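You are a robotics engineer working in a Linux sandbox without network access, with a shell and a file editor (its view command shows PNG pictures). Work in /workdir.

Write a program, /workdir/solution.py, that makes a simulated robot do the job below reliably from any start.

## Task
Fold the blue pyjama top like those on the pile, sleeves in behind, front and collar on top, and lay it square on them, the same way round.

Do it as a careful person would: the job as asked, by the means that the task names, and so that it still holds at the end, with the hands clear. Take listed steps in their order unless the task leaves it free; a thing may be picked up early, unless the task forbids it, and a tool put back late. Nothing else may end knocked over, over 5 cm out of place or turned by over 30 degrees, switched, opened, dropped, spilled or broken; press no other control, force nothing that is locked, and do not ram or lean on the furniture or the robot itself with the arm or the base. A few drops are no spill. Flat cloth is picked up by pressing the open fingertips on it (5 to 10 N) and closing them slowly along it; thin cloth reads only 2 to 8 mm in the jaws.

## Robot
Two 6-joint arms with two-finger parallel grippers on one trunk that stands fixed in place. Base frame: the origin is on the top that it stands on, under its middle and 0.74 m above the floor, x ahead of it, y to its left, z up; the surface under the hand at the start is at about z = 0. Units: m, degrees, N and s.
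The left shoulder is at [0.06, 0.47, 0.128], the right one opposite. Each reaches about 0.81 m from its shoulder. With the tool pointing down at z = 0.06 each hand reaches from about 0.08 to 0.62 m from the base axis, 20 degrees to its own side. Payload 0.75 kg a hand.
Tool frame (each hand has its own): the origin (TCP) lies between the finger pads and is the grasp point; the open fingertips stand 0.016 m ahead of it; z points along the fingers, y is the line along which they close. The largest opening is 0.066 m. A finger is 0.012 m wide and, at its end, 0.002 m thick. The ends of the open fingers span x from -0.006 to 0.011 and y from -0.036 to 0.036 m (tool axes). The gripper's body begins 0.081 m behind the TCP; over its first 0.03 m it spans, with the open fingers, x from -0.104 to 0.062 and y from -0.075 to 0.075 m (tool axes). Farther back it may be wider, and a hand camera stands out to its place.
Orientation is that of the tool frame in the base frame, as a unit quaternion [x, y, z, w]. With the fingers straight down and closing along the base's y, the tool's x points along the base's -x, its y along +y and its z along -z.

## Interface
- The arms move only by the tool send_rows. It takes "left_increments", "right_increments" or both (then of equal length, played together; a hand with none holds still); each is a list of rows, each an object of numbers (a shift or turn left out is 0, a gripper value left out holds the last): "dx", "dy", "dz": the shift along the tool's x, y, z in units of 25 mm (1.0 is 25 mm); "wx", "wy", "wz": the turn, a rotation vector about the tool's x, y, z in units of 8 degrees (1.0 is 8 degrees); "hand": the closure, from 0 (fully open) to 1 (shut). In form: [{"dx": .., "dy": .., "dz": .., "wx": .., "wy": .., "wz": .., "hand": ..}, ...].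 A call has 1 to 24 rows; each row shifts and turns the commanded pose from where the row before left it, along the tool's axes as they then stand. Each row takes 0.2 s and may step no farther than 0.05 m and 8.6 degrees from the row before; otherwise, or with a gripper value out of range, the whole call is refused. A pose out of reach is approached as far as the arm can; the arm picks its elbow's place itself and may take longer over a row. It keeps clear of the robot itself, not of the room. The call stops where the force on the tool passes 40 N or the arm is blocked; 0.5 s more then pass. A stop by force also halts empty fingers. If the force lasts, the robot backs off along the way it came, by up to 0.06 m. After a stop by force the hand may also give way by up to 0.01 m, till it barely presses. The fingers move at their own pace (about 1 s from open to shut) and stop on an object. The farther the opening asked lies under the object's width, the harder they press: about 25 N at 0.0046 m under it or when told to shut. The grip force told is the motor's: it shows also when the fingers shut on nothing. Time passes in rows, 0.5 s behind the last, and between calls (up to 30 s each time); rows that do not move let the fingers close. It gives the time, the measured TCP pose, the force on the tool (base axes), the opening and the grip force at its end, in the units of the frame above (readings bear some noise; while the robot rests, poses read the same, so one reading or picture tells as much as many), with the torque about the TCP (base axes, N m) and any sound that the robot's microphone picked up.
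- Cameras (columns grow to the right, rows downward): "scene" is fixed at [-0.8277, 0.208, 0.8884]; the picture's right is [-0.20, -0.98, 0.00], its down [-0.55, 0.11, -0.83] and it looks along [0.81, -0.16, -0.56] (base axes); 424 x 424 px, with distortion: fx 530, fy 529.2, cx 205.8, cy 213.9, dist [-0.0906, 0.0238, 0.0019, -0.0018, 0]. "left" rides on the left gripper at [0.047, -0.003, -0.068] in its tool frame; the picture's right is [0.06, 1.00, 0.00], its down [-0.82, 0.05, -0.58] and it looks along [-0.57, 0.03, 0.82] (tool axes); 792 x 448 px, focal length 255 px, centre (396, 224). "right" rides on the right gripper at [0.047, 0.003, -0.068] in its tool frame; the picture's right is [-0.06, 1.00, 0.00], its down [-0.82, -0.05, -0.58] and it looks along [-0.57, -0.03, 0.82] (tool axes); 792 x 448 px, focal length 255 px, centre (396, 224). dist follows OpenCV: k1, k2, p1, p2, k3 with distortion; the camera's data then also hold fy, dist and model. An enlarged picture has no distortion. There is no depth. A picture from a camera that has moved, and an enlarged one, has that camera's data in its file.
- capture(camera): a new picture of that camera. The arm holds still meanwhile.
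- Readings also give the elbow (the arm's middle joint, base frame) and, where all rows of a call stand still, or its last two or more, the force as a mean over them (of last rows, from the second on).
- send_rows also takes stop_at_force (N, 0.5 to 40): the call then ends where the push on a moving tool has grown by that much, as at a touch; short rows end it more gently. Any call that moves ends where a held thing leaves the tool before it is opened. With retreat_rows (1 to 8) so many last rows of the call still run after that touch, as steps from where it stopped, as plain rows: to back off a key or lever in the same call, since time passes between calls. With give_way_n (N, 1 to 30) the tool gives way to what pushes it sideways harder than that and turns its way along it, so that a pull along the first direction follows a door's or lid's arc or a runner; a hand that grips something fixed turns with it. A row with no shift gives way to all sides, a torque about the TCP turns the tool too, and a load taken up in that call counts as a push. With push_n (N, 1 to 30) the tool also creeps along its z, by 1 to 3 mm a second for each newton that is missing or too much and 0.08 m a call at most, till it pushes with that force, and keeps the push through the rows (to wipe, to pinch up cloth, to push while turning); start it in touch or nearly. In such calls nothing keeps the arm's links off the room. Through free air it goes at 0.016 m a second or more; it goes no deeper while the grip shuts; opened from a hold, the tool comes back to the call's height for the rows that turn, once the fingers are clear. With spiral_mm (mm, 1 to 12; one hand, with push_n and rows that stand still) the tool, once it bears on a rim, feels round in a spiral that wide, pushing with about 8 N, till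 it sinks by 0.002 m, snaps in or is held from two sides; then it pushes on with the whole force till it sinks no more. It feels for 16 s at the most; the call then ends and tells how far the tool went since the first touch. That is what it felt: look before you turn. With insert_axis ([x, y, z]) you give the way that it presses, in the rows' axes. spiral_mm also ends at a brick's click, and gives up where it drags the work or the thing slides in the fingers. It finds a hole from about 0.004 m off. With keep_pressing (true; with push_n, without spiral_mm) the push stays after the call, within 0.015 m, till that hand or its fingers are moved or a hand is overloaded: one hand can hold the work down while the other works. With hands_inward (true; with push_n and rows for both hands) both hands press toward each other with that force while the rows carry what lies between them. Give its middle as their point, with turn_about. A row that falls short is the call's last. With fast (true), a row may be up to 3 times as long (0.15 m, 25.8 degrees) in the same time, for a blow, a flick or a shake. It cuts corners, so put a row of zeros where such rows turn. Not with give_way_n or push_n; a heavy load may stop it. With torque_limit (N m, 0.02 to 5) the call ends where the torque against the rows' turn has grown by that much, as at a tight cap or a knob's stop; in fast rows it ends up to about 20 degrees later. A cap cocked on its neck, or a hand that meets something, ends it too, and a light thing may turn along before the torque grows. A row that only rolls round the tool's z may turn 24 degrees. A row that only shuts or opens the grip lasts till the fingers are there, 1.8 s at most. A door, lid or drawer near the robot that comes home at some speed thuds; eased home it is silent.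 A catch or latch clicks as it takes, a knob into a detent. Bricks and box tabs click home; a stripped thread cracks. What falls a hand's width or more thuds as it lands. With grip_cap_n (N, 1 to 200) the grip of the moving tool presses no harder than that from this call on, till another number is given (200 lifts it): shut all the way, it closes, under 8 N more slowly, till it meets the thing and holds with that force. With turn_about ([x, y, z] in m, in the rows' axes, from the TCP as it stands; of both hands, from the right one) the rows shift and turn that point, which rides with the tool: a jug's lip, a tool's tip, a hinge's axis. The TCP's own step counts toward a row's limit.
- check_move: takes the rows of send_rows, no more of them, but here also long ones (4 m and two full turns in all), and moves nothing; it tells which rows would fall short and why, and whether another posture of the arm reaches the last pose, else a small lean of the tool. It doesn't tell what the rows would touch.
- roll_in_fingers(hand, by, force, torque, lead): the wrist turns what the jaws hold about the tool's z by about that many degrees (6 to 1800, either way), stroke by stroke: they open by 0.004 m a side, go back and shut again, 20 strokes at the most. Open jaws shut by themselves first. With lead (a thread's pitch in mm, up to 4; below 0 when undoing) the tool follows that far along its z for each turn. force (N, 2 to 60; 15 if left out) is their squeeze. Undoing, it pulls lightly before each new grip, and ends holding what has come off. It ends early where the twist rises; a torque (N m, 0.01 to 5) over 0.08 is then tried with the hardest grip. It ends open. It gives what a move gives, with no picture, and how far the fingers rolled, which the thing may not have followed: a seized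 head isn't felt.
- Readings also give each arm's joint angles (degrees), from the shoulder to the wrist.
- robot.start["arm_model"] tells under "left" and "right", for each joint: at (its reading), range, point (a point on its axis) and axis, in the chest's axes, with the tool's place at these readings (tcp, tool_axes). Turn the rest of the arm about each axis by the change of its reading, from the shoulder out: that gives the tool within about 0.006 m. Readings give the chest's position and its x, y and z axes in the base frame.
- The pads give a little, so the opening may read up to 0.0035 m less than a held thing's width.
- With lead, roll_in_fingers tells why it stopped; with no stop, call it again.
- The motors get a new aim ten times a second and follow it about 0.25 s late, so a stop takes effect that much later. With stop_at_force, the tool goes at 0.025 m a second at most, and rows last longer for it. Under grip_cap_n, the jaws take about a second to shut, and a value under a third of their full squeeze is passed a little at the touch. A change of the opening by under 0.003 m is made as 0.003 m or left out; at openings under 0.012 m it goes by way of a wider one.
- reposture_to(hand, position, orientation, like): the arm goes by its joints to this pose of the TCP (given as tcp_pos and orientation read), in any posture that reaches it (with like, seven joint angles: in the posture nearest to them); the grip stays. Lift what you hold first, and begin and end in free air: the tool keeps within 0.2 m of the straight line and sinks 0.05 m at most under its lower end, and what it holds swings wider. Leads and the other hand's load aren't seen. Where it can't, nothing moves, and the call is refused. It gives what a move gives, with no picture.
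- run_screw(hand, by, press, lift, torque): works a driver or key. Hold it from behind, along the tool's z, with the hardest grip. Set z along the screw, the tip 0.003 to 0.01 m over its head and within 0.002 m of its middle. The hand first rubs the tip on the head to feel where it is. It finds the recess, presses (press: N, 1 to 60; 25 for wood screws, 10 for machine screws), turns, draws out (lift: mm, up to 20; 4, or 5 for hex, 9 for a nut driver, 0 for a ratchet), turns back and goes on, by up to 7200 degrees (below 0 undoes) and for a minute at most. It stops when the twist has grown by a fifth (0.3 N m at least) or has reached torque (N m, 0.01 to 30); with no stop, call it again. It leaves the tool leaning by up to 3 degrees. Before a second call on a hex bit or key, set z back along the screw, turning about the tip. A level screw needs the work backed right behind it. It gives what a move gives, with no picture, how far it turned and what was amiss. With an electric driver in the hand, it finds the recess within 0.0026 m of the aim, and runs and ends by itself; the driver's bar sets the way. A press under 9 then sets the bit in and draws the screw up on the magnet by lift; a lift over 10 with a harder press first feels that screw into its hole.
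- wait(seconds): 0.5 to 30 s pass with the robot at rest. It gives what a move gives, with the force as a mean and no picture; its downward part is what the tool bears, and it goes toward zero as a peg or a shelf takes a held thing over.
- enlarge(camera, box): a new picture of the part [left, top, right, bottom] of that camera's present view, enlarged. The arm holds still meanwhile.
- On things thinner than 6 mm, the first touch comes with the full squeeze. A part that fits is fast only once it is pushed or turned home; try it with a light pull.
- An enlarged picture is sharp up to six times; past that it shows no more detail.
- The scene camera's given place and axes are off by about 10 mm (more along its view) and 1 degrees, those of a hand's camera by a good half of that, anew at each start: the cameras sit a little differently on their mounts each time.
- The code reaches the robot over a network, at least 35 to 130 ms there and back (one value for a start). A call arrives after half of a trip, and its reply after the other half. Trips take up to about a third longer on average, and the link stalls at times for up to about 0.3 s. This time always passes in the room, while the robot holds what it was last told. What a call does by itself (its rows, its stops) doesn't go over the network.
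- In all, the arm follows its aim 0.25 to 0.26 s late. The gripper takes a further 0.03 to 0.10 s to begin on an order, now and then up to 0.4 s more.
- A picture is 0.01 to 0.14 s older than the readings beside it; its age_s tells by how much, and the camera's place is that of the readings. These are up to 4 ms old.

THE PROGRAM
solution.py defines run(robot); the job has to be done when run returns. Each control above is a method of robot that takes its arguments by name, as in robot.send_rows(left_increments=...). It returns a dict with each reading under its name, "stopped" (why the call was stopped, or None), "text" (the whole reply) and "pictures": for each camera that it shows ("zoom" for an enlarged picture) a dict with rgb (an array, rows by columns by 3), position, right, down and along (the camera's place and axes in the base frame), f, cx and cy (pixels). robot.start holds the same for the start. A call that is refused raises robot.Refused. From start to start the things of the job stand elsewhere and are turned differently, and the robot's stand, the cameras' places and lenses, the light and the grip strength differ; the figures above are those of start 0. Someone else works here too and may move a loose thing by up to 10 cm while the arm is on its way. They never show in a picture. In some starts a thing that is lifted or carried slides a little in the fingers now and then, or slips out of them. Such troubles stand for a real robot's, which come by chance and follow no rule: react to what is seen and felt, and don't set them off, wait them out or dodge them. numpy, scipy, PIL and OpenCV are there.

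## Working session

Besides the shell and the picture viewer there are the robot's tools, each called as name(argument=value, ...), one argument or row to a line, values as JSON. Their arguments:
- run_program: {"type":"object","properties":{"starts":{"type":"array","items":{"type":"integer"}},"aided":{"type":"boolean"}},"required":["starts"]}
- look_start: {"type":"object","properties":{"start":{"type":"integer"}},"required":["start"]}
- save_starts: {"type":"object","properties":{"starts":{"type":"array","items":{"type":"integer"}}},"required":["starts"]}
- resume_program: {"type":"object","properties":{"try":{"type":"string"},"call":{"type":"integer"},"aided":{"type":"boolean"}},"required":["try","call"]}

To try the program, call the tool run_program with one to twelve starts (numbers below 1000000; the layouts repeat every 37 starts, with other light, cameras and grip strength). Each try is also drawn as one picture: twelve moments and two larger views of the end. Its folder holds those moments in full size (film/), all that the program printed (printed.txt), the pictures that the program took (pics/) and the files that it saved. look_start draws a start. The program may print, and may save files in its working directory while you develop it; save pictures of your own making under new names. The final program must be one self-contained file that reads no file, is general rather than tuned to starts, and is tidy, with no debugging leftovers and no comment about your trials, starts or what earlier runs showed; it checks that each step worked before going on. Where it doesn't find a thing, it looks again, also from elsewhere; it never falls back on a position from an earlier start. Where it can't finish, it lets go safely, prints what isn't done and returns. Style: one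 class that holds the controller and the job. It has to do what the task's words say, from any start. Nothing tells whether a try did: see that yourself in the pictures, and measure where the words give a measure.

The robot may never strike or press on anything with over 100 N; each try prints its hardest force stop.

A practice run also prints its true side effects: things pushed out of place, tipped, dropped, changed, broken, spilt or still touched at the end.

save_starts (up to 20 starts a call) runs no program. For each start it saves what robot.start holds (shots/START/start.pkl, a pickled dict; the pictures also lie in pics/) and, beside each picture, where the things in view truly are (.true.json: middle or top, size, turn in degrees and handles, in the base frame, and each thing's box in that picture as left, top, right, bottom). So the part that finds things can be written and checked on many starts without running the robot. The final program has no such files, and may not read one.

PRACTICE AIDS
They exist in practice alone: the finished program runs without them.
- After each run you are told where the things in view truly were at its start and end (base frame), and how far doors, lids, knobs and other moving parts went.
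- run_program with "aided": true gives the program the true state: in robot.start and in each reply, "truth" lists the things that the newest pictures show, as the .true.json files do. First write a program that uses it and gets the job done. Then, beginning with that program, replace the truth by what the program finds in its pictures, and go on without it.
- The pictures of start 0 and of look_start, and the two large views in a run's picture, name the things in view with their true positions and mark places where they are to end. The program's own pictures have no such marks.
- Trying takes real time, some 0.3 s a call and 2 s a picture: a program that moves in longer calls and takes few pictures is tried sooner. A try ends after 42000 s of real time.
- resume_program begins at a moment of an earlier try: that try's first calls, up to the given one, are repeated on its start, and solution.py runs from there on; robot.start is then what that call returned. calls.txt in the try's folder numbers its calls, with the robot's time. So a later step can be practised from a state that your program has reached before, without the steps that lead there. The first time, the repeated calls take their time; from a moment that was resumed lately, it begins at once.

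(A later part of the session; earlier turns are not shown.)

```bash
cd /workdir && cat src/b_ctrl.py
```

```text
class Folder:
    """The arms' controller and the folding job."""

    def __init__(self, robot):
        self.robot = robot
        self.state = robot.start
        self.errors = {hand: np.zeros(12) for hand in SIDES}
        self.command = {hand: self.read_pose(hand) for hand in SIDES}
        self.seat = {}
        for hand in SIDES:
            p, axes = self.command[hand]
            picture = robot.start["pictures"][hand]
            self.seat[hand] = (axes.T @ (picture["position"] - p), axes.T @ self.camera_axes(picture))
        self.white = {hand: None for hand in SIDES}
        self.brightest = {hand: np.zeros((448, 792), np.float32) for hand in SIDES}
        self.pile = None  # x, y and yaw of the pile as last seen
        self.pile_home = None  # where the pile belongs
        self.sights = []  # for each place at which the pile has stood, the sights of its print
        self.side = 1  # the sign of y on the pile's side of the table
        self.edge = WORK_DEPTH  # x of the table's far edge
        self.cloth = np.zeros(MAP_SHAPE, bool)  # the cells that the blue top covered at the last look
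        self.push_table = None  # see push_styles

    # ------------------------------------------------------------------- poses

    def read_pose(self, hand):
        return (np.array(self.state[hand + "_tcp_pos"], float),
                Rotation.from_quat(self.state[hand + "_orientation"]).as_matrix())

    def true_joints(self, hand, pose):
        q = inverse(hand, *pose)
        if np.isnan(q).any():
            q = np.array(self.state[hand + "_joint angles"])[[0, 1, 3, 4, 5, 6]]
        return q + self.errors[hand][:6]

    def pose(self, hand):
        """Where the hand truly is."""
        return forward(hand, self.true_joints(hand, self.read_pose(hand)))

    def aim(self, hand):
        """Where the hand is told to be, in true terms."""
        return forward(hand, self.true_joints(hand, self.command[hand]))

    def gap(self, hand):
        return self.state[hand + "_finger_gap"]

    @staticmethod
    def cheapest(hand, p, axes, cost):
        """Of many poses, the one of least cost that the arm reaches."""
        p, axes = np.broadcast_to(p, axes.shape[:-1]).reshape(-1, 3), axes.reshape(-1, 3, 3)
        cost = np.where(reaches(hand, p, axes), np.ravel(cost), np.inf)
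        if not np.isfinite(cost).any():
            raise GiveUp(f"the {hand} hand cannot reach {p[0].round(2)}")
        return p[cost.argmin()], axes[cost.argmin()]

    def nearest(self, hand, p, axes):
        """The pose, leant over as little as the arm demands."""
        tilt, swing = np.meshgrid(np.arange(0, 112, 2.0), np.arange(-180, 180, 30.0))
        toward = rot(2, heading(p - SHOULDER[hand]) + swing)
        turned = toward @ rot(1, -tilt) @ np.swapaxes(toward, -1, -2) @ axes
        return self.cheapest(hand, p, turned, tilt * (1 + 0.3 * np.abs(np.sin(np.radians(swing)))))

    def facing(self, hand, p, lean=0.0):
        """A pose in the arm's own plane that leans outward by about lean."""
        return self.nearest(hand, np.asarray(p, float), tool(heading(p - SHOULDER[hand]), lean))

    def home(self, hand):
        return self.facing(hand, [0.30, 0.36 * SIGN[hand], 0.32])

    def aside(self, hand):
        return self.facing(hand, [0.33, 0.52 * SIGN[hand], 0.36], 20)

    def lifted(self, hands, height):
        return {hand: self.nearest(hand, self.aim(hand)[0] + height * UP, self.aim(hand)[1]) for hand in hands}

    @staticmethod
    def fingertip_offers(hand, place, along, lean, play, roll=0):
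        """Poses and costs for fingertips at a place that lean along a heading and close across it, give or take play."""
        yaw, tilt, flip = (a.ravel() for a in np.meshgrid(np.arange(-play, play + 1, 10.0), np.arange(-40, 56, 5.0), [0, 180]))
        p, axes = touching(place[:2], tool(along + yaw, tilt, roll + flip), place[2])
        cost = np.abs(tilt - lean) + 0.5 * np.abs(yaw) + 0.15 * np.abs(inverse(hand, p, axes)[..., 5])
        return p, axes, np.where(reaches(hand, p + 0.07 * UP, axes), 20 * cost, np.inf)

    @staticmethod
    def pair(offers):
        """Of each hand's offers (positions, axes, costs), the cheapest two that are in reach and clear of each other."""
        poses, costs = {}, {}
        for hand, (p, axes, cost) in offers.items():
            lowest = (arm_balls(hand, p, axes)[0][..., 2] - BALL_RADII).min(-1)
            cost = cost + 8 * (45 - inverse(hand, p, axes)[:, 2]).clip(0) ** 2
            order = np.argsort(cost)
            order = order[(reaches(hand, p, axes) & (lowest > np.minimum(p[:, 2] - 0.03, 0.12)))[order]]
            order = np.r_[order[:30], order[30:430:8]]
            poses[hand], costs[hand] = (p[order], axes[order]), cost[order]
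        room = separation([part[:, None] for part in poses["left"]], poses["right"])
        total = np.where(room > 0.022, costs["left"][:, None] + costs["right"], np.inf)
        if not np.isfinite(total).any():
            raise GiveUp("the hands cannot reach there together")
        chosen = np.unravel_index(total.argmin(), total.shape)
        return {hand: (poses[hand][0][index], poses[hand][1][index]) for hand, index in zip(SIDES, chosen)}

    def carrying(self, holds, before):
        """Poses that hold cloth at points, like those before. Each hand is to lean along a heading by a given angle.

        Leaning otherwise twists the cloth in its plane, so a hand short of reach rather cants to the side.
        """
        lean, cant, yaw = (a.ravel() for a in np.meshgrid(np.arange(-40, 106, 5.0), np.arange(-100, 101, 5.0), [-14, 0, 14]))
        offers = {}
        for hand, (point, along, wanted, weight) in holds.items():
            axes = rot(2, along + yaw) @ rot(0, cant) @ tool(0, lean)
            turn = np.degrees(Rotation.from_matrix(before[hand][1].T @ axes).magnitude())
            cost = weight * (lean - wanted) ** 2 + 0.5 * cant ** 2 + 4 * yaw ** 2 + 0.4 * turn ** 2
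            offers[hand] = (point - 0.008 * axes[..., 2], axes, cost)
        return self.pair(offers)

    # ------------------------------------------------------------------ motion

    def play(self, paths, grip=None, **options):
        """Send each hand through its true poses, one a row. Tells whether it got there."""
        rows = {hand: [forward(hand, inverse(hand, *pose) - self.errors[hand][:6]) for pose in path]
                for hand, path in paths.items()}
        if any(np.isnan(p).any() for hand in rows for p, _ in rows[hand]):
            raise GiveUp("a hand's way leaves its reach")
        count = len(next(iter(rows.values())))
        closure = [None] * count if grip is None else np.broadcast_to(grip, count)
        for first in range(0, count, 24):
            increments = {hand + "_increments": [self.row(hand, pose, shut) for pose, shut in
                                                 zip(rows[hand][first:first + 24], closure[first:])] for hand in rows}
            self.state = self.robot.send_rows(**increments, **options)
            if not self.follow(paths):
                return False
        return True

    def row(self, hand, pose, closure):
        p, axes = self.command[hand]
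        shift = axes.T @ (pose[0] - p) / 0.025
        turn = Rotation.from_matrix(axes.T @ pose[1]).as_rotvec(degrees=True) / 8
        self.command[hand] = pose
        row = dict(zip(("dx", "dy", "dz", "wx", "wy", "wz"), map(float, (*shift, *turn))))
        return row if closure is None else dict(row, hand=float(closure))

    def follow(self, hands):
        """Take over the measured pose as the command where the robot has done so."""
        astray = any(np.linalg.norm(self.read_pose(hand)[0] - self.command[hand][0]) > 0.045 for hand in hands)
        if self.state["stopped"] or astray or "measured one" in self.state["text"]:
            for hand in hands:
                self.command[hand] = self.read_pose(hand)
            return False
        return True

    @staticmethod
    def swinging(hand, start, end):
        """A curve (from 0..1 to poses) on which the joints turn evenly."""
        qa, qb = inverse(hand, *start), inverse(hand, *end)
        return lambda t: forward(hand, qa + t[:, None] * (qb - qa))

    def straight(self, hand, start, end):
        """A curve on which the TCP keeps to a line."""
        spin = Rotation.from_matrix(start[1].T @ end[1]).as_rotvec()

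        def curve(t):
            axes = start[1] @ Rotation.from_rotvec(t[:, None] * spin).as_matrix()
            if np.linalg.norm(spin) > np.radians(75):
                axes = self.swinging(hand, start, end)(t)[1]
            return start[0] + t[:, None] * (end[0] - start[0]), axes
        return curve

    def route(self, goals, shape, step, turn):
        """Rows through successive goals ({hand: pose}), none longer than step and turn."""
        now = {hand: self.aim(hand) for hand in SIDES if any(hand in goal for goal in goals)}
        paths = {hand: [] for hand in now}
        fine = np.linspace(0, 1, 25)
        for goal in goals:
            curves = {hand: shape(hand, now[hand], goal.get(hand, now[hand])) for hand in now}
            effort = np.full(len(fine) - 1, 1e-9)
            for p, axes in (curve(fine) for curve in curves.values()):
                angle = np.degrees(Rotation.from_matrix(np.swapaxes(axes[:-1], 1, 2) @ axes[1:]).magnitude())
                effort = np.max([effort, np.linalg.norm(np.diff(p, axis=0), axis=1) / step, angle / turn], axis=0)
            total = np.r_[0, np.cumsum(effort)]
            times = np.interp(np.linspace(0, total[-1], int(np.ceil(total[-1])) + 1)[1:], total, fine)
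            for hand in now:
                paths[hand] += zip(*curves[hand](times))
                now[hand] = paths[hand][-1]
        return paths

    def move(self, *goals, step=0.04, grip=None):
        return self.play(self.route(goals, self.straight, step, 7.5), grip)

    def is_free(self, paths):
        """Whether ways keep off the robot, off each other and above the things on the table."""
        poses = {hand: [np.array(part) for part in zip(self.aim(hand), *paths.get(hand, []))] for hand in SIDES}
        rooms = [separation(poses["left"], poses["right"]) - 0.03]
        for hand in paths:
            centres = arm_balls(hand, *poses[hand])[0]
            rooms += [clearance(hand, *poses[hand]) - 0.012, (centres[..., 2] - BALL_RADII).min(-1) - 0.125,
                      WORK_DEPTH - (centres[..., 0] + BALL_RADII).max(-1)]
        return all(room.min() > min(0, room[0], room[-1]) - 0.008 for room in rooms) and rooms[0][-1] > -0.02

    def travel(self, goal, grip=None):
        """Go quickly through free air: at once, one hand after the other, or by way of home."""
        for _ in range(3):
            singles = [{hand: pose} for hand, pose in goal.items()]
            homes = {hand: self.home(hand) for hand in SIDES}
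            for stages, shape in itertools.product(([goal], singles, singles[::-1], [homes, goal]),
                                                   (self.swinging, self.straight)):
                paths = self.route(stages, shape, 0.08, 17.0)
                if self.is_free(paths):
                    break
            else:
                paths = self.route([homes, goal], self.swinging, 0.08, 17.0)
            if self.play({hand: path + path[-1:] for hand, path in paths.items()}, grip, fast=True):
                return
        raise GiveUp("the arms are blocked")

    def hold_still(self, hands, closure, **options):
        return self.play({hand: [self.aim(hand)] * len(closure) for hand in hands}, closure, **options)

    def press(self, hands, closure, force):
        """Push the fingertips down while the jaws take the given closures."""
        before = {hand: self.command[hand] for hand in hands}
        if self.hold_still(hands, closure, push_n=force):
            for hand, (p, axes) in before.items():
                self.command[hand] = (p + axes[:, 2] * ((self.read_pose(hand)[0] - p) @ axes[:, 2] + 0.008), axes)

    def feel_along(self, hand, way, axes):
        """Lead the fingertips through points one by one, making up for the distance by which the hand trails."""
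        lead = np.zeros(3)
        for point in way:
            goal = touching(point[:2], axes, point[2])[0]
            self.move({hand: self.nearest(hand, goal + lead, axes)}, step=0.02)
            lead = (lead + 0.7 * (goal - self.pose(hand)[0])).clip(-0.014, 0.014)

    def holding(self):
        return all(self.gap(hand) > HELD for hand in SIDES)

    def pinch(self, poses, openings, nudges, force=6.0, least=HELD):
        """Press on the poses and gather cloth. Tells whether both hands hold enough.

        A hand that does not tries again from the next opening, with its spot moved by its nudge.
        """
        hands = list(poses)
        self.travel({hand: self.nearest(hand, p + 0.1 * UP, axes) for hand, (p, axes) in poses.items()},
                    closure_for(openings[0]))
        for attempt, opening in enumerate(openings):
            start = closure_for(opening)
            if attempt:
                self.hold_still(hands, [start])
            spots = {hand: poses[hand][0] + at(attempt * nudges[hand], 0.0) for hand in hands}
            self.move({hand: self.nearest(hand, spots[hand] + 0.022 * UP, poses[hand][1]) for hand in hands}, step=0.03)
            lag = {hand: (spots[hand] - self.pose(hand)[0]).clip(-0.008, 0.008) for hand in hands}
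            self.move({hand: self.nearest(hand, spots[hand] + at(lag[hand], 0.002), poses[hand][1]) for hand in hands})
            self.press(hands, np.r_[np.full(4, start), np.linspace(start, 1, 2 + int(opening / 0.018))[1:]], force)
            if any(self.gap(hand) > 0.012 for hand in hands):
                self.hold_still(hands, [1.0, 1.0])
            hands = [hand for hand in hands if self.gap(hand) < least]
            if not hands:
                break
        return not hands

    def release(self, opening, rise=0.09):
        self.hold_still(SIDES, np.full(2, closure_for(opening)))
        self.move(self.lifted(SIDES, rise))

    # ----------------------------------------------------------------- cameras

    @staticmethod
    def camera_axes(picture):
        return Rotation.from_matrix(np.c_[picture["right"], picture["down"], picture["along"]]).as_matrix()

    def camera(self, hand, q, errors):
        """True place and axes of a hand's camera for joint readings q."""
        p, axes = forward(hand, q + errors[:6])
        place, turn = self.seat[hand]
        return p + axes @ (place + errors[6:9] / 1000), axes @ turn @ Rotation.from_rotvec(errors[9:], True).as_matrix()

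    def look(self, hand, box=None):
        """A picture of a hand's camera, whole or a box enlarged, with the camera's true pose."""
        if box is None:
            picture = self.robot.capture(camera=hand)["pictures"][hand]
        else:
            picture = self.robot.enlarge(camera=hand, box=box)["pictures"]["zoom"]
        axes = self.camera_axes(picture) @ self.seat[hand][1].T
        q = self.true_joints(hand, (picture["position"] - axes @ self.seat[hand][0], axes)) - self.errors[hand][:6]
        view = dict(hand=hand, q=q, rgb=picture["rgb"], f=picture["f"],
                    centre=np.array([picture["cx"], picture["cy"]]) - 0.5)
        view["origin"], view["axes"] = self.camera(hand, q, self.errors[hand])
        view["white"] = self.table_colour(view)
        return view

    def settle_at(self, poses):
        self.travel(poses, 0.0)
        self.state = self.robot.wait(seconds=0.5)

    def table_colour(self, view):
        """The bare table's colour in a picture; its last known colour if too little of it shows."""
        rows, cols = np.mgrid[2:view["rgb"].shape[0]:4, 2:view["rgb"].shape[1]:4]
        spots = on_plane(view, np.stack([cols, rows], -1))
        rgb = view["rgb"][rows, cols].astype(np.float32) + 1
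        known = self.white[view["hand"]]
        tint = rgb / (1.0 if known is None else known / known.max())
        grey = tint.max(-1) < (1.35 if known is None else 1.15) * tint.min(-1)
        grey &= (np.abs(spots[..., 0] - 0.18) < 0.18) & (np.abs(spots[..., 1]) < 0.6)
        grey &= rgb.mean(-1) > 0.5 * np.percentile(rgb.mean(-1), 90)
        if grey.sum() > 500:
            self.white[view["hand"]] = np.median(rgb[grey], axis=0)
        elif known is None:
            return np.percentile(rgb, 85, axis=(0, 1)).astype(np.float32)
        return self.white[view["hand"]]

    @staticmethod
    def box_around(pixels, margin):
        """The smallest box of the picture's shape that holds the pixels."""
        low, high = np.min(pixels, 0) - margin, np.max(pixels, 0) + margin
        size = np.array([792, 448]) * np.clip(((high - low) / [792, 448]).max(), 0.2, 1.0)
        corner = np.clip((low + high - size) / 2, 0, [792, 448] - size)
        return [int(round(v)) for v in (*corner, *(corner + size))]

    def poses_that_show(self, hand, place, radius):
        """Joint angles, drawn at random, at which the camera sees a disc on the table clear of the fingers."""
        random = np.random.default_rng(0)
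        p = random.uniform([0.12, -0.16, 0.16], [0.44, 0.62, 0.44], (30000, 3)) * [1, SIGN[hand], 1]
        axes = tool(heading(p - SHOULDER[hand]) + random.uniform(-60, 60, len(p)), random.uniform(-35, 45, len(p)),
                    random.uniform(-120, 120, len(p)))
        rim = place + at(radius * direction(np.arange(0, 360, 90)), 0.0)
        eye = p + axes @ self.seat[hand][0]
        seen = (rim - eye[:, None]) @ axes @ self.seat[hand][1]
        u, v = np.moveaxis(seen[..., :2] / np.maximum(seen[..., 2:], 1e-3), -1, 0)
        shows = ((np.abs(u) < 1.2) & (v > -0.82) & ((v < -0.25) | (np.abs(u) < 0.4 + 0.3 * v)) & (v < 0.6)).all(-1)
        shows &= (eye - place)[:, 2] > 0.5 * np.linalg.norm(eye - place, axis=1)
        p, axes = p[shows], axes[shows]
        q = inverse(hand, p, axes)
        easy = (q[:, 4] > 20) & (np.abs(q[:, 3]) < 60) & (np.abs(q[:, 5]) < 130) & ((p - HAND * axes[..., 2])[:, 0] > 0.15)
        return q[easy & reaches(hand, p, axes, 0.04)]

    # ------------------------------------------------------------- calibration

    def sight_pile(self, hand):
        """Picture the pile. Gives its rough place and, if they show, its stars' pixels."""
        view = self.look(hand)
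        self.brightest[hand] = np.maximum(self.brightest[hand], sum(colours(view)) / 3)
        pink = largest_blob(closed(pink_mask(colours(view)), 2))
        if pink.sum() < 250:
            return None, None
        pixels = np.argwhere(pink)[:, ::-1]
        place = on_plane(view, pixels, 0.045).mean(0)
        view = self.look(hand, self.box_around(pixels, 8))
        match = match_stars(view, largest_blob(pink_mask(colours(view))), 0.048)
        if match is None:
            return place, None
        return place, dict(view, rgb=None, stars=match[0], pixels=match[1])

    def find_pile(self):
        """Search the table with both cameras for the pile."""
        for x, y, yaw in ((0.30, 0.34, -10), (0.20, 0.25, -20), (0.40, 0.45, 0), (0.32, 0.15, -60)):
            self.travel({hand: (np.array([x, y * SIGN[hand], 0.33]), tool(yaw * SIGN[hand], -2)) for hand in SIDES}, 0)
            places = [self.sight_pile(hand)[0] for hand in SIDES]
            places = [place for place in places if place is not None]
            if places:
                return max(places, key=lambda place: abs(place[1]))
        raise GiveUp("no pile is in sight")

    @staticmethod
    def star_points(pile):
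        return STARS @ rot(2, pile[2]).T + [pile[0], pile[1], 0.0]

    def star_rays(self, hand, q, errors, points):
        origin, axes = self.camera(hand, q, errors)
        v = (points - origin) @ axes
        return v[:, :2] / v[:, 2:]

    def telling_poses(self, hand, place, count, batch):
        """Poses, out of a batch of those that show the pile, that together tell most about the arm's errors."""
        points = self.star_points([place[0], place[1], 0.0])
        offers = []
        for q in self.poses_that_show(hand, place, 0.1)[batch::3][:100]:
            base = self.star_rays(hand, q, np.zeros(12), points)
            slope = [self.star_rays(hand, q, 0.01 * e * ERROR_SPREAD, points) - base for e in np.eye(12)]
            slope += [self.star_rays(hand, q, np.zeros(12), points + 0.001 * e) - base for e in np.eye(3)[:2]]
            slope = np.array(slope).reshape(14, -1) / 0.01 / 0.003
            offers.append((q, slope @ slope.T))
        chosen, knowledge = [], np.eye(14)
        while offers and len(chosen) < count:
            q, gain = offers.pop(int(np.argmax([np.linalg.slogdet(knowledge + gain)[1] for _, gain in offers])))
            chosen.append(q)
            knowledge = knowledge + gain
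        ordered = [inverse(hand, *self.aim(hand))]
        while chosen:
            ordered.append(chosen.pop(int(np.argmin([np.abs(q - ordered[-1]).max() for q in chosen]))))
        return [forward(hand, q) for q in ordered[1:]]

    def fit_errors(self):
        """Fit both arms' errors and the pile's poses to all sights. Gives the latest sights' misses in degrees."""
        tips = {hand: finger_tips(self.brightest[hand]) for hand in SIDES}
        x = np.zeros(24)
        for first, *_ in self.sights:
            yaw, shift = fit_rigid(STARS[first["stars"], :2], on_plane(first, first["pixels"], 0.048)[:, :2])
            x = np.r_[x, shift, yaw]

        def misses(x):
            errors = dict(zip(SIDES, x[:24].reshape(2, 12)))
            return [self.star_rays(s["hand"], s["q"], errors[s["hand"]], self.star_points(pile)[s["stars"]])
                    - (s["pixels"] - s["centre"]) / s["f"]
                    for pile, sights in zip(x[24:].reshape(-1, 3), self.sights) for s in sights]

        def residuals(x):
            parts = [miss.ravel() / 0.003 for miss in misses(x)] + [x[:24] / np.tile(ERROR_SPREAD, 2)]
            for hand, errors in zip(SIDES, x[:24].reshape(2, 12)):
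                if tips[hand] is not None:
                    place, turn = self.seat[hand]
                    v = (FINGER_TIPS - place - errors[6:9] / 1000) @ turn
                    v = v @ Rotation.from_rotvec(errors[9:], True).as_matrix()
                    seen = (tips[hand] - [395.5, 223.5]) / 255.3
                    parts.append((v[:, :2] / v[:, 2:] - seen).ravel() / 0.006)
            return np.concatenate(parts)

        for loss in ("linear", "soft_l1"):
            x = least_squares(residuals, x, loss=loss, f_scale=2.0, x_scale="jac", max_nfev=30).x
        self.errors = dict(zip(SIDES, x[:24].reshape(2, 12)))
        self.pile_home, self.pile = x[24:27], x[-3:]
        return np.array([np.degrees(np.abs(miss).mean()) for miss in misses(x)[-len(self.sights[-1]):]])

    def gather_sights(self, place, sights):
        """Look at the print on the pile from many poses of each arm."""
        for hand in sorted(SIDES, key=lambda hand: -SIGN[hand] * place[1]):
            self.travel({OTHER[hand]: self.aside(OTHER[hand]), hand: self.home(hand)})
            for batch, count in enumerate((7, 3, 3)):
                for pose in self.telling_poses(hand, place, count, batch):
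                    self.settle_at({hand: pose})
                    sights += filter(None, self.sight_pile(hand)[1:])
                if sights:
                    self.fit_errors()
                    place = at(self.pile, 0.045)
                if sum(sight["hand"] == hand for sight in sights) >= 6:
                    break

    def calibrate(self):
        """Learn where hands, cameras and the pile truly are, from the pile where it now stands."""
        before = self.errors
        for attempt in range(3):
            place = at(self.pile, 0.045) if self.sights and not attempt else self.find_pile()
            sights = []
            self.sights.append(sights)
            self.gather_sights(place, sights)
            if sights:
                good = [sight for sight, miss in zip(sights, self.fit_errors()) if miss < 0.3]
                if len(good) >= len(sights) - 2 and all(sum(s["hand"] == hand for s in good) >= 3 for hand in SIDES):
                    sights[:] = good
                    self.fit_errors()
                    return
            self.sights.pop()
            self.errors = before
        raise GiveUp("the cameras cannot be calibrated on the pile")

    # ------------------------------------------------------ the table from above

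    def from_above(self, view, z):
        """A picture laid onto the map of the table: its colours, and where it shows anything."""
        pixels, depth = project(view, at(MAP, z))
        pixels = pixels.astype(np.float32)
        rgb = cv2.remap(view["rgb"].astype(np.float32) / view["white"], pixels, None, cv2.INTER_LINEAR)
        free = (~grown(self.brightest[view["hand"]] < 0.55, 4)).astype(np.uint8)
        shown = cv2.remap(free, pixels, None, cv2.INTER_NEAREST) > 0
        return rgb, shown & (depth > 0.05) & (pixels > 1).all(-1) & (pixels < [790, 446]).all(-1)

    def overlook(self, hand, spot):
        """A pose whose camera sees a band along x through the spot, clear of the fingers."""
        tilt, height, back = np.meshgrid(np.arange(-4, 56, 4), np.arange(0.32, 0.53, 0.03), [0.0, 0.04, 0.08, 0.12])
        axes = tool(-90 * SIGN[hand], tilt)
        ray = axes @ rot(1, -8) @ UP
        p = at(spot + back[..., None] * unit([0.28, 0.25 * SIGN[hand]] - spot), 0.0)
        p = p + ray * (height / ray[..., 2])[..., None] - axes @ self.seat[hand][0]
        return self.cheapest(hand, p, axes, np.abs(tilt) - 120 * height + 500 * back)

    def survey(self, centre):
        """The table from above around a spot, each cell from its steepest view. Notes where the blue top lies."""
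        steepest, mosaic = np.zeros(MAP_SHAPE), np.zeros(MAP_SHAPE + (3,), np.float32)
        bare = np.zeros(MAP_SHAPE, bool)
        for inner in SIDES:
            offsets = {hand: SIGN[hand] * (0.08 if hand == inner else 0.31) for hand in SIDES}
            self.settle_at({hand: self.overlook(hand, centre + np.array([0.0, offsets[hand]])) for hand in SIDES})
            for hand in SIDES:
                view = self.look(hand)
                rgb, shown = self.from_above(view, 0.004)
                steep = shown * view["origin"][2] / np.linalg.norm(MAP - view["origin"][:2], axis=2).clip(0.05)
                steep[grown(opened((rgb.max(2) < 0.3) & ~blue_mask(rgb), 4), 3)] *= 0.01
                mosaic[steep > steepest] = rgb[steep > steepest]
                steepest = np.maximum(steepest, steep)
                bare |= (steep > 1.2) & (rgb.min(2) > 0.4) & ~grown(solid(blue_mask(rgb) | ~shown), 2)
        self.cloth = largest_blob(opened(solid(blue_mask(mosaic)) & ~bare, 2))
        return mosaic

    def overhead(self, hand, place, height):
        """A pose whose camera looks down on a place from straight above, or nearly, between the open fingers."""
        yaw, tilt, far = np.meshgrid(np.arange(0, 360, 15.0), np.arange(0, 40, 3.0), height + np.array([0, -0.03, -0.06]))
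        toward = rot(2, heading(place - SHOULDER[hand]))
        axes = toward @ rot(1, -tilt) @ toward.T @ tool(yaw, 16)
        p = place - far[..., None] * (axes @ rot(1, -16) @ UP) - axes @ self.seat[hand][0]
        q = inverse(hand, p, axes)
        return self.cheapest(hand, p, axes, tilt - 150 * far + 0.04 * (np.abs(q[..., 3]) + np.abs(q[..., 5])))
```

```bash
cd /workdir && cat src/c1_push.py src/c2_spread.py src/c3_fold.py
```

```text
    # -------------------------------------------------------- sliding the pile

    def viewpoint(self, hand, radius):
        """Poses from which a hand looks steeply down on the pile, with the other one out of its way."""
        place = at(self.pile, PILE_TOP)
        q = self.poses_that_show(hand, place, radius)
        if not len(q):
            return {hand: self.home(hand)}
        p, axes = forward(hand, q)
        slant = np.linalg.norm((p + axes @ self.seat[hand][0] - place)[:, :2], axis=1) / p[:, 2]
        best = np.argmin(slant + np.abs(q - inverse(hand, *self.aim(hand))).max(1) / 400)
        return {hand: (p[best], axes[best]), OTHER[hand]: self.aside(OTHER[hand])}

    def locate_pile(self, hand):
        """See where the pile now stands by its outline, from more than one side if need be."""
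        for viewer, radius in ((hand, 0.14), (hand, 0.18), (OTHER[hand], 0.16)):
            self.settle_at(self.viewpoint(viewer, radius))
            rgb, shown = self.from_above(self.look(viewer), 0.045 if self.cloth.any() else 0.07)
            inside = pink_mask(np.moveaxis(rgb, -1, 0)) | green_mask(rgb) | (blue_mask(rgb) & ~self.cloth.any())
            found = fit_square(solid(inside & shown), shown & ~grown(self.cloth, 5), self.pile)
            if found is not None:
                self.pile = found
                return
        raise GiveUp("the pile is not in sight")

    def push_styles(self, tips):
        """For fingertip poses (x, y, heading), a bit for each of the PUSH_STYLES in which a hand can stand there."""
        corner, size, shape = np.array([-0.12, -0.7, 0.0]), np.array([0.02, 0.02, 15.0]), (33, 71, 24)
        if self.push_table is None:
            grid = np.moveaxis(np.indices(shape), 0, -1) * size + corner
            self.push_table = np.zeros(shape, np.uint8)
            for bit, (hand, style) in enumerate(PUSH_STYLES):
                fit = [reaches(hand, *pushing_pose(grid, style, z), 0.018) for z in (PUSH_LEVEL, 0.11)]
                self.push_table[fit[0] & fit[1]] |= 1 << bit
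            self.push_table[[0, -1]] = self.push_table[:, [0, -1]] = 0
        x, y, turn = np.moveaxis(np.rint((tips - corner) / size).astype(int), -1, 0)
        return self.push_table[x.clip(0, shape[0] - 1), y.clip(0, shape[1] - 1), turn % shape[2]]

    def pile_room(self):
        """A function that tells how much room piles have from everything else and from the table's edge."""
        taken = self.cloth | (np.linalg.norm(MAP, axis=2) < POST_FOOT[0]) | (np.abs(MAP[..., 0] - 0.24) > 0.31)
        for hand in SIDES:
            taken |= np.linalg.norm(MAP - SHOULDER[hand][:2], axis=2) < ARM_BASE[0] - 0.01
        distance = CELL * (ndimage.distance_transform_edt(~taken) - ndimage.distance_transform_edt(taken))
        rim = np.array([(a, b) for a in np.linspace(-1, 1, 5) for b in np.linspace(-1, 1, 5) if 1 in (abs(a), abs(b))])

        def room(piles):
            points = piles[..., None, :2] + HALF * rim @ rot(2, -piles[..., 2])[..., :2, :2]
            return np.minimum(on_map(distance, points).min(-1), self.edge - 0.07 - piles[..., 0])
        return room

    def plan_push(self, goal):
        """The first of the fewest pushes that take the pile to the goal: its side, curve, length and styles."""
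        room = self.pile_room()
        margin = min(0.022, room(self.pile) - 0.003, room(goal) - 0.003)
        off_cloth = ~grown(self.cloth, 22)
        side, curve, length = np.meshgrid(np.arange(4), PUSH_CURVES, np.arange(0, 0.25, 0.015), indexing="ij")
        piles, firsts, seen, best = self.pile[None], None, set(), (pose_miss(self.pile, goal) - 0.01, None)
        for depth in range(7):
            ends, tips = pushed(piles[:, None, None, None], side, curve, length)
            tips[..., 0, :2] -= 0.035 * direction(tips[..., 0, 2])
            styles = self.push_styles(tips) * on_map(off_cloth, tips) * (room(ends) > margin)
            styles = np.bitwise_and.accumulate(styles, axis=-1) * (length > 0)
            found = np.nonzero(styles)
            ends = ends[found]
            if not len(ends):
                break
            if firsts is None:
                firsts = np.c_[side[found[1:]], curve[found[1:]], length[found[1:]], styles[found]]
            else:
                firsts = firsts[found[0]]
            miss = pose_miss(ends, goal) + 0.004 * depth
            if miss.min() < best[0]:
                best = (miss.min(), firsts[miss.argmin()])
            if best[0] < 0.016 + 0.004 * depth:
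                break
            order = np.argsort(miss)
            cells = np.rint(at(ends[order], wrap(ends[order, 2] - goal[2])) / [0.02, 0.02, 8]) @ [1e6, 1e3, 1]
            fresh = [index for index in np.sort(np.unique(cells, return_index=True)[1]) if cells[index] not in seen]
            seen.update(cells[fresh[:600]])
            piles, firsts = ends[order[fresh[:600]]], firsts[order[fresh[:600]]]
        return best[1]

    def push(self, side, curve, length, styles):
        """Slide the pile along an arc with the tips of the open fingers. Gives the hand that did it."""
        ends, tips = pushed(self.pile, side, curve, np.linspace(0, length, 2 + int(length / 0.02)))
        before, after = (at(tip[:2] - back * direction(tip[2]), tip[2])
                         for tip, back in ((tips[0], 0.035), (tips[-1], 0.02)))
        way = np.vstack([before, before, tips, after, after])
        levels = np.r_[0.11, np.full(len(way) - 2, PUSH_LEVEL), 0.11]
        offers = []
        for bit, (hand, style) in enumerate(PUSH_STYLES):
            if int(styles) >> bit & 1:
                p, axes = pushing_pose(way, style, levels)
                reach = np.linalg.norm(p - SHOULDER[hand], axis=1).max()
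                offers.append((10 * (~reaches(hand, p, axes, 0.008)).sum() + reach + 0.08 * (bit // 2), hand, p, axes))
        _, hand, p, axes = min(offers, key=lambda offer: offer[0])
        poses = [{hand: self.nearest(hand, *pose)} for pose in zip(p, axes)]
        self.travel({**poses[0], OTHER[hand]: self.aside(OTHER[hand])}, 0.0)
        self.move(poses[1], step=0.03)
        self.move(*poses[2:-1], step=0.02)
        self.move(poses[-1])
        self.pile = ends[-1]
        return hand

    def slide_pile(self, goal, near_enough):
        """Push the pile to a pose, looking at it after every push. Tells whether it got there."""
        for _ in range(12):
            plan = self.plan_push(goal) if pose_miss(self.pile, goal) > near_enough else None
            if plan is None:
                break
            self.locate_pile(self.push(*plan))
        return pose_miss(self.pile, goal) < 1.6 * near_enough

    def stand(self):
        """Where the pile stands while the top is folded: in both hands' reach, its collar toward the middle."""
        return np.array([min(0.26, self.edge - 0.12), 0.205 * self.side, 90.0 + 90.0 * self.side])

    def stage_pile(self):
        """Slide the pile to its stand, unless it is there or the top is in the way. Tells whether it moved."""
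        if pose_miss(self.pile, self.stand()) < 0.035 or self.pile_room()(self.stand()) < -0.01:
            return False
        if self.pile_room()(self.stand()) < 0.03 and self.cloth.sum() * CELL ** 2 < 0.05:
            return False
        self.slide_pile(self.stand(), 0.022)
        if len(self.sights) < 2:
            self.calibrate()
        return True

    # ------------------------------------------------------- spreading the top

    def find_top(self):
        """Look for the blue top all over the table, then at it from right above."""
        for y in (-0.1, 0.1, -0.25):
            if self.cloth.sum() * CELL ** 2 < 0.008:
                self.survey(np.array([0.3, y * self.side]))
        if self.cloth.sum() * CELL ** 2 < 0.008:
            raise GiveUp("the blue top is not in sight")
        self.survey(MAP[self.cloth].mean(0).clip([0.2, -0.2], [0.3, 0.2]))

    def take_cuffs(self):
        """Pinch the cloth at its two farthest ends, keeping off the pile and the table's edge."""
        from_pile = np.abs((MAP - self.pile[:2]) @ rot(2, self.pile[2])[:2, :2]).max(-1) - HALF
        free = self.cloth & (from_pile > 0.015) & (MAP[..., 0] < self.edge - 0.015)
        if free.sum() * CELL ** 2 < 0.004:
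            raise GiveUp("the blue top cannot be picked up where it lies")
        spots = dict(zip(SIDES, farthest_spots(free)))
        inward = {hand: unit(spots[OTHER[hand]] - spots[hand]) for hand in SIDES}
        poses = self.pair({hand: self.fingertip_offers(hand, at(spots[hand], 0.0), heading(inward[hand]), 20, 40)
                           for hand in SIDES})
        return self.pinch(poses, (0.066, 0.066), {hand: 0.018 * inward[hand] for hand in SIDES}, 3.5)

    def clothesline(self, x, y, z, half, lean=15):
        return {hand: self.facing(hand, [x, y + SIGN[hand] * half, z], lean) for hand in SIDES}

    def stretch(self, y):
        """Lift the cloth and draw it out between the hands, unless it pulls at them. Tells if both still hold it."""
        self.move(self.lifted(SIDES, 0.06), self.clothesline(0.3, y, 0.25, 0.15, 30), step=0.045)
        for half in (0.21, 0.25, 0.285, 0.315, HALF_SPAN):
            if not self.holding():
                return False
            self.move(self.clothesline(0.32, y, min(0.42, half + 0.12), half, 40), step=0.045)
            if sum(SIGN[hand] * (self.aim(hand)[0] - self.pose(hand)[0])[1] for hand in SIDES) > 0.024:
                return False
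        return self.holding()

    def spread(self, toward):
        """Hang the top by its cuffs and lay it down doubled over, its collar toward +x or -x."""
        y, hem = -0.115 * self.side, min(0.16, self.edge - 0.27) if toward < 0 else min(0.48, self.edge - 0.02)
        way = [self.clothesline(max(hem - toward * on, 0.125), y, z, HALF_SPAN) for on, z in SPREAD_WAY]
        way.append(self.clothesline(hem - toward * 0.22, y - 0.035 * self.side, 0.09, 0.235))
        if self.take_cuffs() and self.stretch(y) and self.move(way[0]):
            self.move(*way[1:], step=0.035)
        self.let_go()

    def see_top(self, toward):
        mosaic = self.survey(np.array([0.3, -0.115 * self.side]))
        return measure_top(self.cloth, mosaic, np.array([toward, 0.0]))

    def align(self, top):
        """Draw the yoke over the body by both sides of its collar, till that lies at the hem."""
        along, shift = top["axes"][:, 0], top["length"] - top["star"] - COLLAR
        yaw, tilt, roll = (a.ravel() for a in np.meshgrid([-10, 0, 10], np.arange(-40, 41, 5.0), [0, 180]))
        offers, nudges = {}, {}
        for out in (top["axes"][:, 1], -top["axes"][:, 1]):
            hand = SIDES[int(out[1] < 0)]
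            spot = top["origin"] + (top["star"] + NECK_PINCH[0]) * along + NECK_PINCH[1] * out
            p, axes = touching(spot, tool(heading(-out) + yaw, tilt, roll))
            offers[hand] = (p, axes, tilt ** 2 + yaw ** 2 + 0.05 * inverse(hand, p, axes)[:, 5] ** 2)
            nudges[hand] = 0.004 * out - 0.006 * along
        if self.pinch(self.pair(offers), NECK_OPENINGS, nudges, NECK_FORCE):
            poses = {hand: self.aim(hand) for hand in SIDES}
            self.move(*[{hand: self.nearest(hand, at(p[:2] + on * along + [0, 0.003 * SIGN[hand]], z), axes)
                         for hand, (p, axes) in poses.items()}
                        for on, z in ((0, 0.07), (shift - 0.01, 0.066), (shift + 0.008, 0.024))], step=0.025)
        self.release(0.03)

    def lay_out(self):
        """Spread the top and even it up, looking at it after every step. Gives its measures."""
        for toward in -self.side * np.array([1, 1, -1, 1]):
            self.find_top()
            self.spread(toward)
            top = self.see_top(toward)
            if self.stage_pile():
                top = self.see_top(toward)
            for _ in range(3):
                if top and top["length"] - top["star"] - COLLAR > 0.018:
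                    self.align(top)
                    top = self.see_top(toward)
            if top:
                return top
        raise GiveUp("the blue top does not come to lie flat")

    def let_go(self):
        """Open the hands and lift them clear; what they hold up in the air is first lowered beside the pile."""
        if any(self.gap(hand) < 0.02 and self.aim(hand)[0][2] > 0.15 for hand in SIDES):
            half = max(abs(self.aim("left")[0][1] - self.aim("right")[0][1]) / 2, 0.1)
            self.move(self.clothesline(0.27, -0.12 * self.side, self.aim("left")[0][2].clip(0.3, 0.45), min(half, 0.2)),
                      self.clothesline(0.27, -0.14 * self.side, 0.12, min(half, 0.2)))
        self.release(0.066)

    # --------------------------------------------------- folding onto the pile

    def spot_pile(self):
        """See exactly where the pile stands, by its print."""
        for hand in sorted(SIDES, key=lambda hand: -SIGN[hand] * self.side):
            self.settle_at(self.viewpoint(hand, 0.12))
            sight = self.sight_pile(hand)[1]
            if sight:
                seen = [on_plane(sight, pixel, STARS[star, 2])[:2] for pixel, star in zip(sight["pixels"], sight["stars"])]
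                yaw, shift = fit_rigid(STARS[sight["stars"], :2], np.array(seen))
                self.pile = np.r_[shift, yaw]
                return
        self.locate_pile(hand)

    def fold_onto_pile(self, top):
        """Pinch the top along one side fold, hang it over the pile and lay it down in pleats. Tells if it held."""
        toward, sign = top["axes"][:, 0], np.sign(top["axes"][1, 1] * self.side)
        inner, outer = SIDES[self.side > 0], SIDES[self.side < 0]
        ends = {inner: min(top["star"] + SIDE_PINCH[0], top["length"] - 0.02), outer: FOLD_MARGIN}
        span, off_middle = ends[inner] - ends[outer], (ends[inner] + ends[outer] - top["length"]) / 2
        start, facing = heading(toward), {inner: 180, outer: 0}
        lying, goal = top["origin"] + top["length"] / 2 * toward, start + wrap(self.pile[2] + 90 - start)
        yaw, lean = (a.ravel() for a in np.meshgrid(np.arange(-30, 31, 5.0), np.arange(-45, 46, 2.5)))
        last = grips = self.pair({hand: (*touching(top["origin"] + top["axes"] @ [ends[hand], sign * SIDE_PINCH[1]],
                                                   tool(start + facing[hand] + yaw, lean)),
                                         0.3 * (lean - SIDE_LEAN) ** 2 + 4 * yaw ** 2) for hand in SIDES})
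        leans = {hand: np.degrees(np.arcsin(grips[hand][1][:2, 2] @ direction(start + facing[hand]))) for hand in SIDES}
        stages = [[(lying + moved * (self.pile[:2] - lying), start + turned * (goal - start), across, 0, z, 0, 0)
                   for moved, turned, across, z in RISE]]
        stages += [[(self.pile[:2], goal, across, on, PILE_TOP + z, tilt, skew) for across, on, z, tilt, skew in stage]
                   for stage in [HANG] + PLEATS]
        for stage in stages:
            for index, (middle, angle, across, on, z, tilt, skew) in enumerate(stage):
                ahead, out = direction(angle), sign * direction(angle + 90)
                centre = at(middle + (on + off_middle) * ahead + across * out, z)
                half = at(np.sqrt(span ** 2 - tilt ** 2 - skew ** 2) * ahead - skew * out, -tilt) / 2
                last = stage[index] = self.carrying({inner: (centre + half, angle + 180, leans[inner], 1.0),
                                                     outer: (centre - half, angle, leans[outer], 4.0)}, last)
        nudges = {hand: 0.004 * way * toward - 0.004 * sign * top["axes"][:, 1] for hand, way in ((inner, 0), (outer, 1))}
        if not (self.pinch(grips, LINE_OPENINGS, nudges, least=ALL_LAYERS) and self.move(*stages[0], step=0.04)
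                and self.holding()):
            self.let_go()
            return False
        self.move(*stages[1], step=0.02)
        self.lay(stages[2:])
        self.hold_still(SIDES, [0.6, 0.6])
        swept = {hand: (self.aim(hand)[0] + at(SWEEP * out, 0.0), self.aim(hand)[1]) for hand in SIDES}
        self.move(*[{hand: self.nearest(hand, p - back * axes[:, 2], axes) for hand, (p, axes) in swept.items()}
                    for back in (0.0, 0.04)], step=0.02)
        self.move(self.lifted(SIDES, 0.08))
        return True

    def lay(self, pleats):
        self.state = self.robot.wait(seconds=1.0)
        self.move(*sum(pleats, []), step=0.022)

    def outline(self):
        """The cells that the blue top covers on the pile, in the pile's axes."""
        hand = SIDES[self.side < 0]
        self.settle_at({hand: self.overhead(hand, at(self.pile, 0.07), 0.42), OTHER[hand]: self.aside(OTHER[hand])})
        rgb, shown = self.from_above(self.look(hand), 0.062)
        cells = MAP[largest_blob(opened(solid(blue_mask(rgb) & shown), 3))]
        return (cells - self.pile[:2]) @ rot(2, self.pile[2])[:2, :2]

    def tuck(self, side, place, reach, edge):
        """Scoop up what peeks out at a place on one side of the folded top, and push it in just above the pile."""
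        axes, rim, clear = rot(2, self.pile[2] + 90 * side)[:2, :2], HALF + 0.018, max(reach, HALF) + 0.025
        profile = [(clear, 0.13), (clear, 0.038), (rim, 0.038), (rim, TUCK_LEVEL + 0.003)]
        profile += [(out, TUCK_LEVEL) for out in np.linspace(rim, edge - TUCK_DEPTH, 5)[1:]]
        way = [at(self.pile[:2] + axes @ [out, place], z) for out, z in profile + [(clear, TUCK_LEVEL + 0.003)]]
        hand = SIDES[self.side < 0]
        lean = self.cheapest(hand, *self.fingertip_offers(hand, way[1], heading(-axes[:, 0]), TUCK_LEAN, 20, TUCK_ROLL))[1]
        self.travel({hand: self.nearest(hand, *touching(way[0][:2], lean, way[0][2]))}, closure_for(TUCK_OPENING))
        self.feel_along(hand, way[1:], lean)
        self.move(self.lifted([hand], 0.08))

    def neaten(self):
        """Tuck in what peeks out at the ends of the folded top. Tells whether it lies square on the pile."""
        for attempt in range(4):
            cells = self.outline()
            if not len(cells):
                return False
            sides = [side_profile(cells, side) for side in range(4)]
            peek, end = max((sides[end][1] - max(sides[end][2], HALF - 0.008), end) for end in (1, 3))
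            if not PEEK < peek < 0.09 or attempt == 3:
                break
            self.tuck(end, *sides[end][:2], min(sides[end][2], HALF + 0.005))
        return peek < 0.015 and all(abs(edge - HALF) < 0.025 for _, _, edge in sides)

    # ----------------------------------------------------------------- the job

    def fold(self):
        """Fold the top onto the pile. Tells whether it lies there neatly."""
        self.calibrate()
        self.side = 1 if self.pile[1] > 0 else -1
        self.edge = far_edge(self.survey(np.array([0.3, -0.08 * self.side])))
        self.locate_pile(SIDES[self.side < 0])
        self.stage_pile()
        for _ in range(3):
            top = self.lay_out()
            self.spot_pile()
            if self.fold_onto_pile(top):
                self.cloth[:] = False
                return self.neaten()
        raise GiveUp("the blue top keeps slipping from the fingers")

    def put_pile_back(self):
        """Slide the pile back to where it stood. Tells whether it is there."""
        return self.slide_pile(self.pile_home, 0.022)
```

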